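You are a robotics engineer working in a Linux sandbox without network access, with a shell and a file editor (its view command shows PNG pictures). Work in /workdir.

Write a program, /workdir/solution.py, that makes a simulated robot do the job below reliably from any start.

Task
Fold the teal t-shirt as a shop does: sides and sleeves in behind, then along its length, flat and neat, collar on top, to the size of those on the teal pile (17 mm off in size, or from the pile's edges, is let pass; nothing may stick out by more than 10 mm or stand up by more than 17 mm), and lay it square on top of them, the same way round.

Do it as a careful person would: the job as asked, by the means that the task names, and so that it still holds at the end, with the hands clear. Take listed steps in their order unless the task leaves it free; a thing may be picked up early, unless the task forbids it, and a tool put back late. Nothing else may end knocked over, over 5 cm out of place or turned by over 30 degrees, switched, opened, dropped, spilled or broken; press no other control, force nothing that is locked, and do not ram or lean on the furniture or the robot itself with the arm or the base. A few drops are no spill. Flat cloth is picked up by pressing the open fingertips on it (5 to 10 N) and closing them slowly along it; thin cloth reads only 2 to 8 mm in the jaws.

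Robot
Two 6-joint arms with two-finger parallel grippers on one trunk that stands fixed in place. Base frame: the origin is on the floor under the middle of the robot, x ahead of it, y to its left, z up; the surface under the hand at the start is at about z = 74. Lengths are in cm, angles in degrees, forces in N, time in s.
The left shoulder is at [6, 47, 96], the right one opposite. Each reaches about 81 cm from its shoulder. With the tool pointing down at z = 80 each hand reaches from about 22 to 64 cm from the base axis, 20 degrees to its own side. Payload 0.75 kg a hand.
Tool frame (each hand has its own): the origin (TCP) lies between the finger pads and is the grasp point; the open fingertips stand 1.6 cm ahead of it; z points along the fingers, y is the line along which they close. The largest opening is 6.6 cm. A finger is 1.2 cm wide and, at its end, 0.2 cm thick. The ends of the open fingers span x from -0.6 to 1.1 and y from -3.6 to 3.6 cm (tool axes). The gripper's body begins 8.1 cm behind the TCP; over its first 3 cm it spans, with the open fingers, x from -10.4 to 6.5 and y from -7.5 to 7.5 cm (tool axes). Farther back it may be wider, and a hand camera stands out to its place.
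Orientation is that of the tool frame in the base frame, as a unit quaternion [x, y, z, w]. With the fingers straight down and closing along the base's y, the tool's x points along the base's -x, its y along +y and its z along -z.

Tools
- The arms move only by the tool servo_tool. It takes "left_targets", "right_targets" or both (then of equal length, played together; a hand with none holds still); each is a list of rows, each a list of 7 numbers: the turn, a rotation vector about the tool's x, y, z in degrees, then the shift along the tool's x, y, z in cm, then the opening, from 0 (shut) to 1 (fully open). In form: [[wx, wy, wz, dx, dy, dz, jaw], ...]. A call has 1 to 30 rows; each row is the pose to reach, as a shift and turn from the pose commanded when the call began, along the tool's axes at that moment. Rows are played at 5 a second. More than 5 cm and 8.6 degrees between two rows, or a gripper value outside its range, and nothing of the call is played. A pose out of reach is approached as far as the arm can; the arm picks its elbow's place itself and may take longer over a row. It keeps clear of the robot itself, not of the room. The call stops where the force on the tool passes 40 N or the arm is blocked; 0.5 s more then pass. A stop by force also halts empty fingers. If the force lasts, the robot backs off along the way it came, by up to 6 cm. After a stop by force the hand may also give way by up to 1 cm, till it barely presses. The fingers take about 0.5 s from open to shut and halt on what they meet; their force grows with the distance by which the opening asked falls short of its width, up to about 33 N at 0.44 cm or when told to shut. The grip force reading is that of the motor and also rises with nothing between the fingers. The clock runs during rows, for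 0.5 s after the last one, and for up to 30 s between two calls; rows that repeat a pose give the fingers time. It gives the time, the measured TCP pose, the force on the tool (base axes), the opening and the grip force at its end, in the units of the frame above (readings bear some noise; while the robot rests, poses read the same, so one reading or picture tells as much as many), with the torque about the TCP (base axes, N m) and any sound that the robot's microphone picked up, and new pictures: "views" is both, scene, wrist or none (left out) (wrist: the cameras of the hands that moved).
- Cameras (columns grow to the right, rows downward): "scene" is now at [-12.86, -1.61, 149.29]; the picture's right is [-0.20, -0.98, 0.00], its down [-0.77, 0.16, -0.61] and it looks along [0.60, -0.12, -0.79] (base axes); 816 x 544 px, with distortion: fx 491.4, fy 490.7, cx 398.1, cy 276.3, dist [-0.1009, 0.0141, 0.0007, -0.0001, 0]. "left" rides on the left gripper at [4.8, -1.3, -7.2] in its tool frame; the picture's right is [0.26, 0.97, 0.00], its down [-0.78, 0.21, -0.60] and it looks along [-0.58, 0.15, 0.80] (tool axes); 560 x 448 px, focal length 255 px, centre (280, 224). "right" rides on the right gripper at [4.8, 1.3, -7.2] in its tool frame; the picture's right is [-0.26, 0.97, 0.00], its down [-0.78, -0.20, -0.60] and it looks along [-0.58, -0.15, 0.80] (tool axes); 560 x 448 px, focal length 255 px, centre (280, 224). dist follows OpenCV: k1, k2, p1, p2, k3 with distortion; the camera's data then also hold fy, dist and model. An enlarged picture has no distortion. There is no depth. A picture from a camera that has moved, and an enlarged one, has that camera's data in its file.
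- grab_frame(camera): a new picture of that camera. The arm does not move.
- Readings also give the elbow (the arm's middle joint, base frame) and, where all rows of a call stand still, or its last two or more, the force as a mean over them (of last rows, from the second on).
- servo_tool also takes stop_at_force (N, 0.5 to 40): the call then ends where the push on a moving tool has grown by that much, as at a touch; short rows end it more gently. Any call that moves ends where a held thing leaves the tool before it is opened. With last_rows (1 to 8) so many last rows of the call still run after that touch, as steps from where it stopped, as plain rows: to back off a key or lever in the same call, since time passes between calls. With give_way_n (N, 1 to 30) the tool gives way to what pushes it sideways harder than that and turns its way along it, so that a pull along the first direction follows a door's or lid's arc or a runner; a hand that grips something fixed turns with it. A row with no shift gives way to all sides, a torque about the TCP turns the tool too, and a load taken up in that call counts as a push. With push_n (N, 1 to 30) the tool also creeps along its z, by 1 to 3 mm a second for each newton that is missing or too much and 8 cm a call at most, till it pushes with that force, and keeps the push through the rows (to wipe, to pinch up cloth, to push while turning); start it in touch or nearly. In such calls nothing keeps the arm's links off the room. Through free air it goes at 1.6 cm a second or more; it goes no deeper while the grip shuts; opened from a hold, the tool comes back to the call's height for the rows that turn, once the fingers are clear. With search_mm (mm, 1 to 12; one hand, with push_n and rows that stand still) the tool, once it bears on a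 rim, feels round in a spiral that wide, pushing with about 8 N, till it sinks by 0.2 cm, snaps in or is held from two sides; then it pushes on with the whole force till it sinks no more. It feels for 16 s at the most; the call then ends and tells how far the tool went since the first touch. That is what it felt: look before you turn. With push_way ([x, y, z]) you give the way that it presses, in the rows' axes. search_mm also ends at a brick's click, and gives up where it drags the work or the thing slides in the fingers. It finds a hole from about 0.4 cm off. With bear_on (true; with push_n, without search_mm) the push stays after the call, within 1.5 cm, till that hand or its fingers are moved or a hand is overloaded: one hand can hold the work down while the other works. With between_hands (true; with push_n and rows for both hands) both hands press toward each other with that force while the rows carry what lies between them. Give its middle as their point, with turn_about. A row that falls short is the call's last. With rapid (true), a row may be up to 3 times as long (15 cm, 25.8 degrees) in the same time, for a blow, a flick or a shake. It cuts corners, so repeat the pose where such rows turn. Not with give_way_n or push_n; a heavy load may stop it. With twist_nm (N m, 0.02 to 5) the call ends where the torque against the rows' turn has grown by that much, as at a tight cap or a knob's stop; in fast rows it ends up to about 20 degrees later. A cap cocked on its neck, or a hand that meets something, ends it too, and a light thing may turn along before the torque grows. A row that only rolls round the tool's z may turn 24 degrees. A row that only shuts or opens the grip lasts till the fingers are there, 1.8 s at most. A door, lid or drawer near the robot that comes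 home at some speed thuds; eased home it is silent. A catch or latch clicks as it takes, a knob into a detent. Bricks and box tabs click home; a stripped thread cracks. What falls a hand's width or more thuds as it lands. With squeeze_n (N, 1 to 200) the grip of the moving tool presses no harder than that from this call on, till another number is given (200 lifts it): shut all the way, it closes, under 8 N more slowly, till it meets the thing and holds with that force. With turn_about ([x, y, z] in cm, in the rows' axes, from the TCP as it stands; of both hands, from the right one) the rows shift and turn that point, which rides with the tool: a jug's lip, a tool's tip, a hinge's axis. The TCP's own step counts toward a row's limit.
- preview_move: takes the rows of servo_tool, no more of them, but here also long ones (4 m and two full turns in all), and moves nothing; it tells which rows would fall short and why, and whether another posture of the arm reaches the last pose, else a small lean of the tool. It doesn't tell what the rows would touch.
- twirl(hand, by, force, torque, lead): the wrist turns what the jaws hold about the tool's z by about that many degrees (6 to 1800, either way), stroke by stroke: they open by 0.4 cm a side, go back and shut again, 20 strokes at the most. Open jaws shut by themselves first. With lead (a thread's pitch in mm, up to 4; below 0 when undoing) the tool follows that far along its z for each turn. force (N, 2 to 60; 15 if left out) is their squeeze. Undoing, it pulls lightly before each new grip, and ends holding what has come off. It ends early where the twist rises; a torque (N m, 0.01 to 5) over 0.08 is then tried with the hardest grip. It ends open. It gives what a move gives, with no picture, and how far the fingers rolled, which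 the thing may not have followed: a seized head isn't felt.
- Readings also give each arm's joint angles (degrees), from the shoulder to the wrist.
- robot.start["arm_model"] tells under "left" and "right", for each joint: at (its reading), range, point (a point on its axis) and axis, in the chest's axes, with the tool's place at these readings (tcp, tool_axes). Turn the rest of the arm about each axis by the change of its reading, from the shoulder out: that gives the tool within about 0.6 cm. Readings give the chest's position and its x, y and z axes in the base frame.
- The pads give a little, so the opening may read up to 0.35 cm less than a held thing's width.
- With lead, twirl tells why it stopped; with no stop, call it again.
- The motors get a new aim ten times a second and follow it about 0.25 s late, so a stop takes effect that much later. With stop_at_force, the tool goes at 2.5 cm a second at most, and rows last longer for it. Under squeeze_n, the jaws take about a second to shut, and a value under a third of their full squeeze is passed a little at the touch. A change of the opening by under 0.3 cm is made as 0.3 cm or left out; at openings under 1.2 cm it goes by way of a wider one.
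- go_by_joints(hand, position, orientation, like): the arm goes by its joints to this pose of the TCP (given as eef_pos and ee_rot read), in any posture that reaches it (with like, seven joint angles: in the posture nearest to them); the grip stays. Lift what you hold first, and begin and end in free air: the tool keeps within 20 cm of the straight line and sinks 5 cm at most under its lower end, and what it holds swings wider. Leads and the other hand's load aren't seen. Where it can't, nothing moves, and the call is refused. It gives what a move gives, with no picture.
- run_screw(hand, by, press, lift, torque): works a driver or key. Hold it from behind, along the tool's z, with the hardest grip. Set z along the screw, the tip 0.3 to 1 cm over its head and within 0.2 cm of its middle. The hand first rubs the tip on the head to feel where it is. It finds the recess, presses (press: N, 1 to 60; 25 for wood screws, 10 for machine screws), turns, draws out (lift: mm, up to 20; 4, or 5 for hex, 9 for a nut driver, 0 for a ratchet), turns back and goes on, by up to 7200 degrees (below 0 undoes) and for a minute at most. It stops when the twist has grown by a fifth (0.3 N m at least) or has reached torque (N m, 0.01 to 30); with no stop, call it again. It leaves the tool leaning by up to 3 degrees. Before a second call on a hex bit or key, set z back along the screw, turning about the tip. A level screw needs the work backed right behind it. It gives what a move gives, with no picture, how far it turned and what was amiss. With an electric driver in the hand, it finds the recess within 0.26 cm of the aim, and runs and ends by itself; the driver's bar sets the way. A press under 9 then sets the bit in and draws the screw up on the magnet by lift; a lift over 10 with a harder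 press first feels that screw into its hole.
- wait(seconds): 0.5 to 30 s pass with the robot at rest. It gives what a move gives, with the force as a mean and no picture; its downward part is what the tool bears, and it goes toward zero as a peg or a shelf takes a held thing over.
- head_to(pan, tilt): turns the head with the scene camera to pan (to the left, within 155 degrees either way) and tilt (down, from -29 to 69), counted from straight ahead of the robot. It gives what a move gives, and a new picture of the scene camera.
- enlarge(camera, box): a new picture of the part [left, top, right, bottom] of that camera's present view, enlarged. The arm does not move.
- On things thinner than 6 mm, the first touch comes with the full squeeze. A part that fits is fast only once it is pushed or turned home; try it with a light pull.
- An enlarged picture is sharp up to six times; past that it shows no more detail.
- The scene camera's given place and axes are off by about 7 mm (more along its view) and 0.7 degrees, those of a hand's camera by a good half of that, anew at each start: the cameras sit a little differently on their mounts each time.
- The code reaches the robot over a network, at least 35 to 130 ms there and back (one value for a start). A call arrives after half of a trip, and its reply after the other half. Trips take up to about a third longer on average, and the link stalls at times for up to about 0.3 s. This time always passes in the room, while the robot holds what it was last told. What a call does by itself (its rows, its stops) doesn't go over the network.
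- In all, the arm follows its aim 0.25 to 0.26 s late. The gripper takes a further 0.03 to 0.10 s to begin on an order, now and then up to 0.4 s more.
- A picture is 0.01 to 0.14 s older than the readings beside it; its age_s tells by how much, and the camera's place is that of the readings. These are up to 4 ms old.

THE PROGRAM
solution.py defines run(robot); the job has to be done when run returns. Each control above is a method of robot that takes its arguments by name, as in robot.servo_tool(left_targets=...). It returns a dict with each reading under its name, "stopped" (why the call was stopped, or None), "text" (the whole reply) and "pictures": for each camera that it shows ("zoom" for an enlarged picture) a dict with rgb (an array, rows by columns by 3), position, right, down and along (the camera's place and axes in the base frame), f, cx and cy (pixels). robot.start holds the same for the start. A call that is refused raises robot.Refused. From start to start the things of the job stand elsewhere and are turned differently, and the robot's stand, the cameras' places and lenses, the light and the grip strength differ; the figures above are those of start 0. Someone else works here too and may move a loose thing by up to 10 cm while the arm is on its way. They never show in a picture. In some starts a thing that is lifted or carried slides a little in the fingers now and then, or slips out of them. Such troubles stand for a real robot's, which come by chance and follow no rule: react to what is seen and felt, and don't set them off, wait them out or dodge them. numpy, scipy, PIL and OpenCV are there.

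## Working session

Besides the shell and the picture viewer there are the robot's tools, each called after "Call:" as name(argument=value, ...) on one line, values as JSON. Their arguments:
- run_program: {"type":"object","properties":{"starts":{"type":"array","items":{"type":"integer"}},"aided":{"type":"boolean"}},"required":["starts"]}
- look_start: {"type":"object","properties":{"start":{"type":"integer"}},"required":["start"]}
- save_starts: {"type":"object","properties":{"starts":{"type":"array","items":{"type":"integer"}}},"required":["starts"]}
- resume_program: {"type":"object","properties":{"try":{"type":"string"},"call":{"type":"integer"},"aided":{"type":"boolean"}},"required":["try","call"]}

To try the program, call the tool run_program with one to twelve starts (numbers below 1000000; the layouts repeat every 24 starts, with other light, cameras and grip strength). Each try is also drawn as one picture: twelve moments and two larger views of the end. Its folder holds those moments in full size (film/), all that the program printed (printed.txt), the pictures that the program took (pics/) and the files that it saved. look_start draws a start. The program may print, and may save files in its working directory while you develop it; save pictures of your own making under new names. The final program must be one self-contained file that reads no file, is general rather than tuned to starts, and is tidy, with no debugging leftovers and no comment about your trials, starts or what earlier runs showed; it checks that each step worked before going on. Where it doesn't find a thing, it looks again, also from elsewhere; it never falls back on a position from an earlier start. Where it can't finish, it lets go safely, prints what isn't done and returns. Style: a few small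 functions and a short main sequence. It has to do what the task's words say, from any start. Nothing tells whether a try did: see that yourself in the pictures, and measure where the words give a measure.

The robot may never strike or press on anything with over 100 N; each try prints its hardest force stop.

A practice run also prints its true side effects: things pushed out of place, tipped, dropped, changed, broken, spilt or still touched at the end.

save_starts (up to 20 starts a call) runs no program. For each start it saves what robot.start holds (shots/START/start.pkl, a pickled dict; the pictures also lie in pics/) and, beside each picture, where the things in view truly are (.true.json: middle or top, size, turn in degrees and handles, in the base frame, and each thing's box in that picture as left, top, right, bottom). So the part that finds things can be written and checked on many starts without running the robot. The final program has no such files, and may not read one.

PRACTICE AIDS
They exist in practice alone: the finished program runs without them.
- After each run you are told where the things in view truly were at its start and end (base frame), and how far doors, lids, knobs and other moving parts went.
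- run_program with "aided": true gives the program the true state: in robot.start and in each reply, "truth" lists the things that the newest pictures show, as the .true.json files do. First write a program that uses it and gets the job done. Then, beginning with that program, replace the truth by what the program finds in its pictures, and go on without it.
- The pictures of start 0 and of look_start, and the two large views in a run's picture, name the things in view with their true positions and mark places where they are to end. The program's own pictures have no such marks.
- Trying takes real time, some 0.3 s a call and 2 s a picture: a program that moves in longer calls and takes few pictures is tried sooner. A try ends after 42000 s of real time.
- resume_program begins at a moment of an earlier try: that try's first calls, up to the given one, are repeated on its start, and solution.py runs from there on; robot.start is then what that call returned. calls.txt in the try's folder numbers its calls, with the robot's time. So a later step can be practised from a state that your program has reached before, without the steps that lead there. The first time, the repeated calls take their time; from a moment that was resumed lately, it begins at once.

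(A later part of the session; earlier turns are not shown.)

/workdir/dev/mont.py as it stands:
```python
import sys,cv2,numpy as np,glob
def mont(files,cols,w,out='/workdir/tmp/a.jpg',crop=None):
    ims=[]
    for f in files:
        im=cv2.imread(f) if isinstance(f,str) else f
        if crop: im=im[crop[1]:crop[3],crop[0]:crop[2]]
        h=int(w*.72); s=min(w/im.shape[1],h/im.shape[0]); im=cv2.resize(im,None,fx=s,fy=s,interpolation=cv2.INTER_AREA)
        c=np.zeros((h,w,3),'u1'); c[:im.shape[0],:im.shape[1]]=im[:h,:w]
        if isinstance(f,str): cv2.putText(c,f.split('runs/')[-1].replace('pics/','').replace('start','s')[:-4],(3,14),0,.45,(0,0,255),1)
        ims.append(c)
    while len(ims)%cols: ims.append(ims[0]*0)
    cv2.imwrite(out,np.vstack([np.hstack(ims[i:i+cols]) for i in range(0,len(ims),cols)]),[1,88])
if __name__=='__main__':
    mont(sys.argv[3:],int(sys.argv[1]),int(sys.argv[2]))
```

View /workdir/runs/027_start66/film.png

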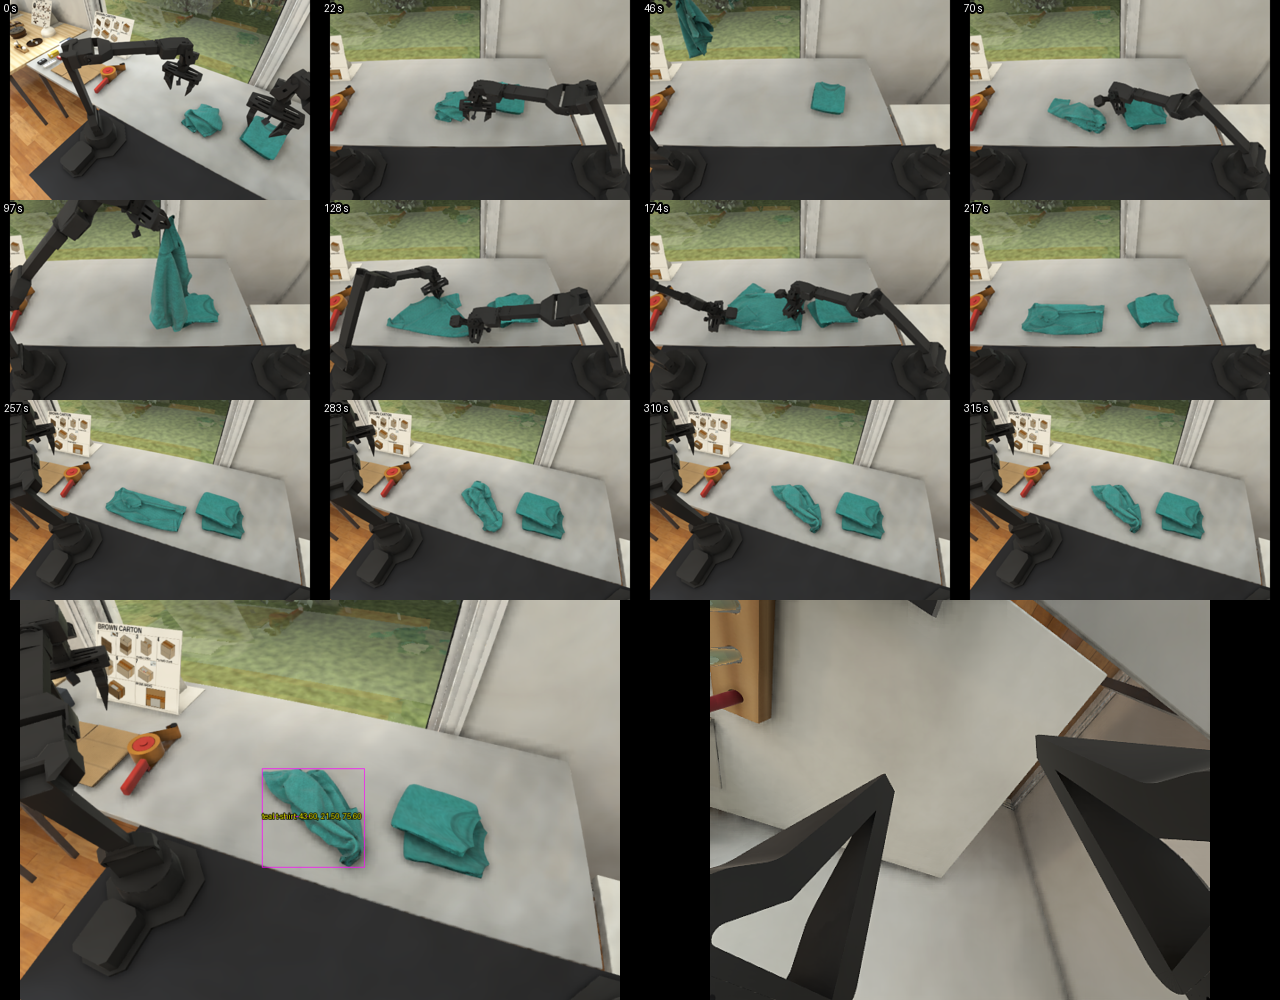

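```bash
cd /workdir && for s in 66 67 68 69 70 71 73 74; do echo "== $s"; grep -v '^  t=' runs/027_start$s/log.txt | cut -c1-150 | grep -v "pile?" | grep -v -E "span|look" | head -52; done | cut -c1-150 | head -330; ls runs/027_start66/film; python3 dev/mont.py 4 400 $(for s in 62 63 64 65 66 67 68 69 70 71 73 74; do ls runs/027_start$s/film/*scene* 2>/dev/null| tail -1; done)
```

```text
== 66
[0|0] variant {'sleeve': 1, 'lenient': True, 'real': 4500}
[70|30] home [ 52.28 -17.69] -11.738571166992188 [ 0.7   1.4   0.05  1.6  -0.7  -0.48 -0.2   0.13 -0.21  0.18 -0.05  0.14]
[731|55] pile [ 52.26 -17.69] -11.7 off 6.52 [180.   18.    0.   -2.7]
[757|64] expect [37.7 -7.1] -60.3
[759|64] pile [40.25 -8.72] -62.0 off 3.76 [ 0.   7.   0.  -2.7]
[786|75] expect [ 42.47 -15.36] -80.9
[788|75] pile [ 42.64 -13.58] -77.4 off 2.26 [ 0.    9.    0.15 -1.4 ]
[814|84] expect [ 42.28 -22.68] -90.0
[816|84] pile [ 43.93 -19.04] -79.5 off 0.88 None
[1719|121] diag [49.3  36.49] 36.39902317054189 1.0
[2284|142] flat [43.6  39.12] [82.05 52.81 77.26  0.98  1.    0.97] [-13.13   2.46] face 0.050 umin -15.1 True False
[2989|180] flat [41.7  40.64] [86.02 84.52 87.58  0.95  0.97  1.  ] [-0.41 -0.18] face 0.006 umin -10.0 True True
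[2989|180] first fold [-9.27 -8.83] [7.9 8.4 8.8 9.2 9.3 9.4 9.7 9.7 9.3 9.2 8.3]
[3398|204] strip [39.69 40.62] [88.39 43.17 18.71  0.86] True [ 8.5  8.8  9.   9.4  9.8 10.1 10.2  9.9  9.6  9.4  9.2  8.7  8.3  7.4] [10.3  9.7  9.4 
[3546|217] strip [38.82 51.43] [88.56 43.61 18.86  0.67] True [ 8.7  9.   9.1  9.4  9.9 10.  10.1  9.9  9.7  9.5  9.5  9.   8.5  7.7] [10.   9.4  9.4 
[3548|217] pile [ 43.92 -19.04] -79.5 off 0.88 None
[3550|217] pile [ 43.92 -19.03] -79.5 off 6.93 [180.    11.     0.15  -0.6 ]
[3578|228] expect [44.18 -7.91] -86.1
[3580|228] pile [ 43.21 -10.53] -82.5 off 2.88 [270.    4.    0.   -1.4]
[3604|236] expect [ 39.23 -10.86] -88.1
[3605|236] pile [ 40.72 -10.39] -90.0 off 1.41 [270.     1.5    0.15   0.  ]
[3625|245] expect [ 39.22 -10.16] -90.0
[3628|245] pile [ 38.67 -10.34] -98.7 off 1.94 [90. 14.  0.  0.]
[3650|253] expect [ 52.51 -12.46] -98.7
[3665|253] TROUBLE the pile cannot be made out
[4097|279] TROUBLE the pile cannot be made out
[4593|306] TROUBLE the pile cannot be made out
== 67
[0|0] variant {'sleeve': 2, 'lenient': True, 'real': 4500}
[71|29] home [ 43.89 -29.65] -10.954071044921875 [ 0.78 -0.07 -0.1  -0.3   0.27 -1.   -0.09  0.48  0.02  0.15 -0.57 -0.06]
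[626|49] pile [ 43.91 -29.64] -11.1 off 6.58 [ 0.  14.   0.  -1.4]
[649|59] expect [ 56.99 -34.63] -30.7
[656|59] pile [ 54.73 -31.82] -29.3 off 5.06 [180.   23.    0.   -2.7]
[679|70] expect [ 43.36 -11.82] -91.4
[694|70] TROUBLE the pile cannot be made out
[721|84] MISS ['left']
[752|90] MISS ['left']
[774|98] MISS ['left']
[777|99] TROUBLE the fingers miss the cloth
[809|112] MISS ['left']
[829|118] MISS ['left']
[847|126] MISS ['left']
[850|127] TROUBLE the fingers miss the cloth
[1425|152] TROUBLE the pile cannot be made out
[2035|182] TROUBLE the pile cannot be made out
[2064|196] MISS ['left']
[2088|202] MISS ['left']
[2116|210] MISS ['left']
[2120|211] TROUBLE the fingers miss the cloth
[2572|237] TROUBLE the pile cannot be made out
[3068|262] TROUBLE the pile cannot be made out
[3542|288] TROUBLE the pile cannot be made out
[3572|302] MISS ['left']
[3600|310] MISS ['left']
[3628|318] MISS ['left']
[3634|320] TROUBLE the fingers miss the cloth
[3671|333] MISS ['left']
[3697|340] MISS ['left']
[3724|347] MISS ['left']
[3731|349] TROUBLE the fingers miss the cloth
[3767|362] MISS ['left']
[3789|369] MISS ['left']
[3816|377] MISS ['left']
[3821|378] TROUBLE the fingers miss the cloth
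[4486|408] TROUBLE the pile cannot be made out
[5100|442] TROUBLE the pile cannot be made out
== 68
[0|0] variant {'sleeve': 3, 'lenient': True, 'real': 4500}
[68|29] home [ 40.41 -40.16] 0.0 [ 0.41 -0.39 -0.92 -0.94 -0.15 -1.24  0.01  0.32  0.25  0.03 -0.48 -0.36]
[627|50] pile [ 40.41 -40.16] 0.0 off 7.50 [90.   23.   -0.15 -2.7 ]
[656|61] expect [ 49.32 -18.68] -62.1
[658|61] pile [ 48.88 -22.83] -74.5 off 2.16 [270.    7.    0.   -2.7]
[675|69] expect [ 41.91 -23.57] -93.4
[676|69] pile [ 42.29 -23.26] -92.4 off 0.69 None
[1644|109] diag [50.67 36.37] 36.831228546177016 0.975609756097561
[2210|130] flat [44.54 39.92] [79.83 39.88 71.23  0.98  0.65  1.  ] [-16.3    6.47] face 0.035 umin -13.1 False False
[2210|130] TROUBLE the shirt does not lie flat
[3042|166] diag [50.45 37.8 ] 35.78327496478906 0.975609756097561
[3521|187] flat [45.13 40.72] [ 81.49 117.95  75.27   1.     0.5    1.  ] [-7.49 17.22] face 0.033 umin -13.5 False False
[3521|187] TROUBLE the shirt does not lie flat
[4369|222] diag [48.98 36.2 ] 34.67190139448293 0.9512195121951219
[5128|252] flat [44.72 39.1 ] [79.48 50.07 77.42  1.    1.    0.97] [-13.65   4.13] face 0.033 umin -13.0 True False
[5508|284] flat [42.12 41.64] [84.13 85.96 83.33  1.    1.    1.  ] [ 1.14 -0.38] face 0.006 umin -9.8 True True
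[5508|284] first fold [-10.54  -7.87] [ 7.3  7.7  8.4  8.8  9.1  9.5  9.8 10.  10.1  9.9  9.9]
[5733|302] strip [42.44 41.16] [83.91 43.88 19.11  0.82] True [ 9.   9.4  9.8 10.  10.3 10.4 10.2  9.9  9.7  9.4  9.3  8.6  8.2  7.4] [10.6 10.3  9.9 
[5820|317] strip [38.37 51.64] [91.82 44.3  20.02  0.62] True [ 8.6  9.1  9.6  9.9 10.4 10.6 10.6 10.5 10.4 10.4 10.2  9.7  9.5  8.8] [10.3 10.6  9.8 
[5822|317] pile [ 42.3  -23.24] -92.1 off 0.56 None
[5824|317] pile [ 42.31 -23.26] -92.4 off 9.06 [270.     1.5    0.15   1.4 ]
[5841|326] expect [ 40.82 -23.  ] -90.3
[5843|326] pile [ 40.67 -23.33] -96.2 off 8.91 [180.    14.    -0.15   0.6 ]
[5867|335] expect [39.06 -9.26] -87.8
[5869|335] pile [40.28 -7.67] -87.7 off 1.33 [90.    4.    0.15 -0.6 ]
[5886|344] expect [44.29 -8.2 ] -90.1
[5887|344] pile [43.59 -8.  ] -90.8 off 3.08 [270.     5.5   -0.15   0.  ]
[5904|352] expect [38.08 -8.75] -90.8
[5906|352] pile [37.37 -7.8 ] -98.1 off 1.81 [180.     1.5    0.15   2.7 ]
[5924|361] expect [37.75 -6.33] -94.1
[5925|361] pile [37.54 -4.98] -96.0 off 2.75 None
[5925|361] TROUBLE the pile does not go up to the shirt
[5927|361] pile [37.54 -4.98] -95.9 off 12.61 [ 0.   23.    0.15  2.7 ]
[6023|374] expect [ 44.21 -27.26] -33.8
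== 69
[0|0] variant {'sleeve': 1, 'lenient': True, 'real': 4500}
[70|30] home [ 41.54 -45.69] -28.810787200927734 [ 0.22  0.71 -1.13 -0.18 -0.42 -0.69  0.27  0.53  0.3  -0.26 -0.59 -0.43]
[669|56] pile [ 41.52 -45.71] -28.6 off 7.49 [90.  11.   0.  -2.7]
[687|66] expect [ 49.08 -37.72] -58.3
[689|66] pile [ 48.91 -38.82] -62.4 off 5.79 [180.    18.    -0.15  -1.4 ]
[712|75] expect [ 41.65 -22.13] -87.6
[714|75] pile [ 42.76 -21.14] -90.0 off 0.24 None
[1774|115] diag [50.32 37.49] 40.70392277156118 0.9390243902439024
[2324|137] flat [45.46 40.67] [78.04 67.17 73.82  1.    0.93  1.  ] [-5.95 -1.1 ] face 0.036 umin -12.2 True True
[2987|175] flat [41.34 42.02] [89.31 90.09 89.05  0.98  1.    0.97] [-0.59 -0.7 ] face 0.009 umin -10.8 True True
[2987|175] first fold [-10.54  -9.63] [ 8.8  9.3  9.7 10.3 10.3 10.4 10.4 10.6 10.5 10.1 10.1]
[3302|195] strip [39.49 42.07] [88.91 43.85 19.09  0.91] True [ 8.4  8.9  9.2  9.5 10.  10.1 10.1  9.9 10.  10.   9.6  8.9  8.7  8. ] [10.5 10.7  9.4 
[3442|209] strip [39.04 51.46] [89.35 44.17 19.18  0.87] True [ 8.4  8.9  9.1  9.5  9.8 10.1 10.2  9.8  9.9 10.   9.8  9.1  9.1  8.4] [10.6 10.5  9.3 
[3445|209] pile [ 42.72 -21.14] -90.0 off 0.18 None
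[3447|209] pile [ 42.76 -21.14] -90.0 off 7.86 [180.    11.     0.15   0.  ]
[3475|220] expect [ 44.41 -10.14] -90.0
[3491|220] pile [ 44.31 -12.23] -90.0 off 3.93 [270.     5.5    0.15   0.  ]
[3512|232] expect [ 38.81 -11.41] -90.0
[3518|232] pile [ 39.4  -11.29] -95.1 off 1.36 [180.     2.7   -0.15   1.4 ]
[3544|243] expect [39.15 -8.57] -91.3
[3559|243] TROUBLE the pile cannot be made out
[3998|269] TROUBLE the pile cannot be made out
[4669|300] TROUBLE the pile cannot be made out
== 70
[0|0] variant {'sleeve': 2, 'lenient': True, 'real': 4500}
[68|29] home [ 51.72 -19.18] 30.28034210205078 [ 1.4   2.43 -1.04  2.95 -0.97  2.53  0.41 -0.45 -0.22 -1.67  2.34  0.27]
[717|54] pile [ 51.7  -19.19] 30.3 off 10.02 [270.    18.    -0.15  -2.7 ]
[748|64] expect [ 56.26 -36.81] -18.3
[750|64] pile [ 56.43 -32.02] -16.5 off 6.13 [180.    23.    -0.15  -2.7 ]
[774|73] expect [ 38.35 -17.39] -78.6
[776|73] pile [ 38.75 -19.35] -71.8 off 1.52 [ 0.   11.   -0.15 -2.7 ]
[800|84] expect [ 41.04 -30.23] -101.5
[802|84] pile [ 40.38 -30.41] -102.2 off 2.89 [180.    9.    0.    1.4]
[822|93] expect [ 41.31 -21.46] -89.6
[824|93] pile [ 41.19 -22.08] -96.6 off 0.55 None
[1750|128] diag [45.24 41.4 ] 48.77398876283824 0.9878048780487805
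[2362|154] flat [43.76 44.44] [87.43 87.91 82.09  1.    0.57  1.  ] [-5.31  0.63] face 0.036 umin -13.1 False False
[2362|154] TROUBLE the shirt does not lie flat
[3135|189] diag [49.66 39.46] 42.04319969703362 0.975609756097561
[3560|210] flat [44.28 43.87] [86.22 78.53 84.4   1.    0.97  1.  ] [-5.25 -0.09] face 0.038 umin -13.6 True False
[3621|219] MISS ['right']
[4253|255] flat [41.9  41.79] [88.27 93.93 83.83  0.98  0.82  0.97] [1.7  2.21] face 0.014 umin -9.3 True True
[4253|255] first fold [-9.88 -9.61] [9.1 9.5 9.8 9.9 9.7 9.8 9.9 9.9 9.9 9.9 9.7]
[4374|265] MISS ['right']
[4600|273] MISS ['right']
[4994|291] strip [43.07 41.06] [86.96 42.62 19.27  0.28] True [9.  9.6 9.8 9.8 9.9 9.8 9.8 9.7 9.5 9.6 9.5 9.5 9.2 8.6] [10.1 10.2  9.4  9.4  9.6  9.5
[5109|305] strip [39.2  50.89] [88.64 43.68 19.35  0.25] True [9.  9.5 9.7 9.8 9.9 9.8 9.8 9.7 9.6 9.7 9.6 9.6 9.4 9. ] [ 8.8 10.2  9.5  9.4  9.6  9.5
[5112|305] pile [ 41.17 -22.07] -96.6 off 0.55 None
[5114|305] pile [ 41.19 -22.07] -96.6 off 8.18 [180.     7.    -0.15   1.4 ]
[5138|315] expect [ 40.35 -15.04] -86.8
[5139|315] pile [ 41.74 -16.16] -92.0 off 4.72 [180.     7.    -0.15   0.6 ]
[5162|325] expect [40.68 -9.16] -87.8
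[5163|325] pile [ 41.7  -10.28] -95.2 off 1.94 [270.     2.7    0.15   1.4 ]
[5188|333] expect [39.03 -9.72] -91.4
[5190|333] pile [37.97 -8.8 ] -100.7 off 2.38 [90.    2.7   0.15 -1.4 ]
[5217|342] expect [40.52 -9.78] -104.5
[5219|342] pile [ 41.2  -10.87] -104.9 off 3.30 [90.   11.   -0.15  1.4 ]
[5246|351] expect [ 52.32 -10.6 ] -89.5
[5259|351] TROUBLE the pile cannot be made out
== 71
[0|0] variant {'sleeve': 3, 'lenient': True, 'real': 4500}
[69|29] home [ 41.89 -23.52] -29.666706085205078 [-0.95 -1.11 -0.14 -1.26 -0.64 -0.78 -0.13 -0.33 -0.06  0.13  0.21 -0.  ]
[678|50] pile [ 41.9  -23.51] -29.7 off 5.02 [ 0.   14.    0.15 -0.6 ]
[697|58] expect [ 52.34 -33.07] -38.1
[711|58] TROUBLE the pile cannot be made out
[1405|92] TROUBLE the pile cannot be made out
[1988|122] TROUBLE the pile cannot be made out
[2696|153] TROUBLE the pile cannot be made out
[3296|183] TROUBLE the pile cannot be made out
[3812|213] TROUBLE the pile cannot be made out
[4218|239] TROUBLE the pile cannot be made out
[4710|269] TROUBLE the pile cannot be made out
== 73
[0|0] variant {'sleeve': 2, 'lenient': True, 'real': 4500}
[63|28] home [ 39.57 -24.75] 1.9305875301361084 [ -0.57  -5.85  -0.83 -10.23   1.24   1.02   0.4    0.09   0.57  -0.36  -0.22  -0.3 ]
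[638|53] pile [ 39.57 -24.75] 1.9 off 7.66 [90.   18.   -0.15 -2.7 ]
[661|64] expect [43.93 -7.08] -46.7
[663|64] pile [45.7  -8.98] -57.9 off 3.81 [ 0.  14.   0.  -2.7]
[685|74] expect [ 48.91 -22.6 ] -95.7
[691|74] pile [ 49.56 -23.43] -90.3 off 2.41 [270.     7.     0.15   0.6 ]
[710|84] expect [ 42.53 -22.6 ] -86.1
[715|84] pile [ 43.04 -22.91] -93.9 off 0.66 None
[1604|120] diag [52.29 34.85] 40.48046946857237 0.9878048780487805
[2190|145] flat [44.41 40.83] [76.94 59.15 71.02  1.    0.95  1.  ] [-5.21  2.1 ] face 0.037 umin -9.9 True False
[2722|177] flat [43.03 41.5 ] [79.56 94.72 79.25  1.    0.88  0.97] [3.39 3.78] face 0.014 umin -8.8 True False
[3072|199] flat [46.23 42.06] [87.33 86.01 83.84  0.98  0.97  1.  ] [-0.43  1.78] face 0.059 umin -15.6 True False
[3634|232] flat [44.2  41.85] [80.61 87.66 77.22  1.    1.    1.  ] [3.71 3.19] face 0.028 umin -10.1 True True
[4186|265] flat [43.66 41.86] [84.76 88.48 77.01  0.93  1.    1.  ] [0.47 2.66] face 0.068 umin -11.7 True True
[4753|298] flat [44.65 41.12] [76.31 89.46 68.93  1.    1.    0.97] [5.04 4.46] face 0.027 umin -9.7 True False
[5259|337] TROUBLE the sides do not fold
[5260|337] pile [ 43.02 -22.95] -93.9 off 6.39 [180.   18.    0.    0.6]
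[5310|347] expect [42.56 -4.96] -83.1
== 74
[0|0] variant {'sleeve': 3, 'lenient': True, 'real': 4500}
[69|29] home [ 39.87 -22.19] -6.4108428955078125 [-0.55 -0.12 -0.12 -0.96 -0.31  1.15 -0.15 -1.19 -0.04  0.09  0.54  0.08]
[649|50] pile [ 39.87 -22.18] -6.5 off 6.96 [270.    14.    -0.15   0.6 ]
[669|60] expect [ 41.42 -36.25] 1.9
[671|60] pile [ 40.62 -36.57] 0.7 off 7.56 [90.  23.   0.  -2.7]
[698|70] expect [ 52.25 -16.73] -61.4
[700|70] pile [ 50.85 -18.29] -64.7 off 2.81 [270.    9.    0.   -2.7]
[725|80] expect [ 42.09 -20.33] -89.0
[727|80] pile [ 44.6  -19.15] -97.6 off 0.97 None
[1625|116] diag [44.37 33.3 ] 55.182354274402826 0.9634146341463414
[2287|141] flat [44.   38.21] [74.88 30.1  70.44  1.    0.68  0.97] [-13.7    5.66] face 0.031 umin -10.6 False False
[2287|141] TROUBLE the shirt does not lie flat
[3319|182] diag [47.83 34.39] 39.95566757621794 0.926829268292683
[3919|206] flat [42.78 37.12] [ 81.29 123.32  81.48   1.     0.5    1.  ] [-6.23 12.4 ] face 0.040 umin -11.1 False False
[3919|206] TROUBLE the shirt does not lie flat
[4775|243] diag [46.35 34.53] 37.672133220891226 0.9634146341463414
[5246|269] flat [40.19 35.44] [91.7  96.92 86.31  1.    0.5   1.  ] [-8.96 16.86] face 0.039 umin -14.0 False False
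[5246|269] TROUBLE the shirt does not lie flat
[5249|269] pile [ 44.61 -19.15] -97.7 off 6.08 [ 0.  18.   0.   2.7]
[5276|280] expect [ 49.75 -36.41] -49.1
[5277|280] pile [ 49.96 -35.85] -62.2 off 6.07 [90.    5.5  -0.15  1.4 ]
[5296|289] expect [ 54.21 -32.27] -54.5
[5298|289] pile [ 54.3 -32.6] -53.8 off 6.36 [180.    18.     0.15   2.7 ]
[5322|298] expect [ 39.96 -21.39] -5.2
[5324|298] pile [ 39.49 -20.54] -21.4 off 1.00 None
[5327|298] 18_z_laid TRUE 77.8 [[-44.4, -28.7], [-14.5, -17.4], [-51.6, 6.8], [-55.6, -15.7]] [-52.28 -20.17] [[-17.0, -17.8], [-34.0, -10.6], [-52.0,
00_0s.png
01_22s.png
02_46s.png
03_70s.png
04_97s.png
05_128s.png
06_174s.png
07_217s.png
08_257s.png
09_283s.png
10_310s.png
11_315s.pngTraceback (most recent call last):
  File "/workdir/dev/mont.py", line 14, in <module>
    mont(sys.argv[3:],int(sys.argv[1]),int(sys.argv[2]))
    ~~~~^^^^^^^^^^^^^^^^^^^^^^^^^^^^^^^^^^^^^^^^^^^^^^^^
  File "/workdir/dev/mont.py", line 12, in mont
    cv2.imwrite(out,np.vstack([np.hstack(ims[i:i+cols]) for i in range(0,len(ims),cols)]),[1,88])
                    ~~~~~~~~~^^^^^^^^^^^^^^^^^^^^^^^^^^^^^^^^^^^^^^^^^^^^^^^^^^^^^^^^^^^^
    return _nx.concatenate(arrs, 0, dtype=dtype, casting=casting)
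           ~~~~~~~~~~~~~~~^^^^^^^^^^^^^^^^^^^^^^^^^^^^^^^^^^^^^^^
ValueError: need at least one array to concatenate
```

```bash
cd /workdir; wc dev/main.py
```

```text
 1046  6463 51500 dev/main.py
```

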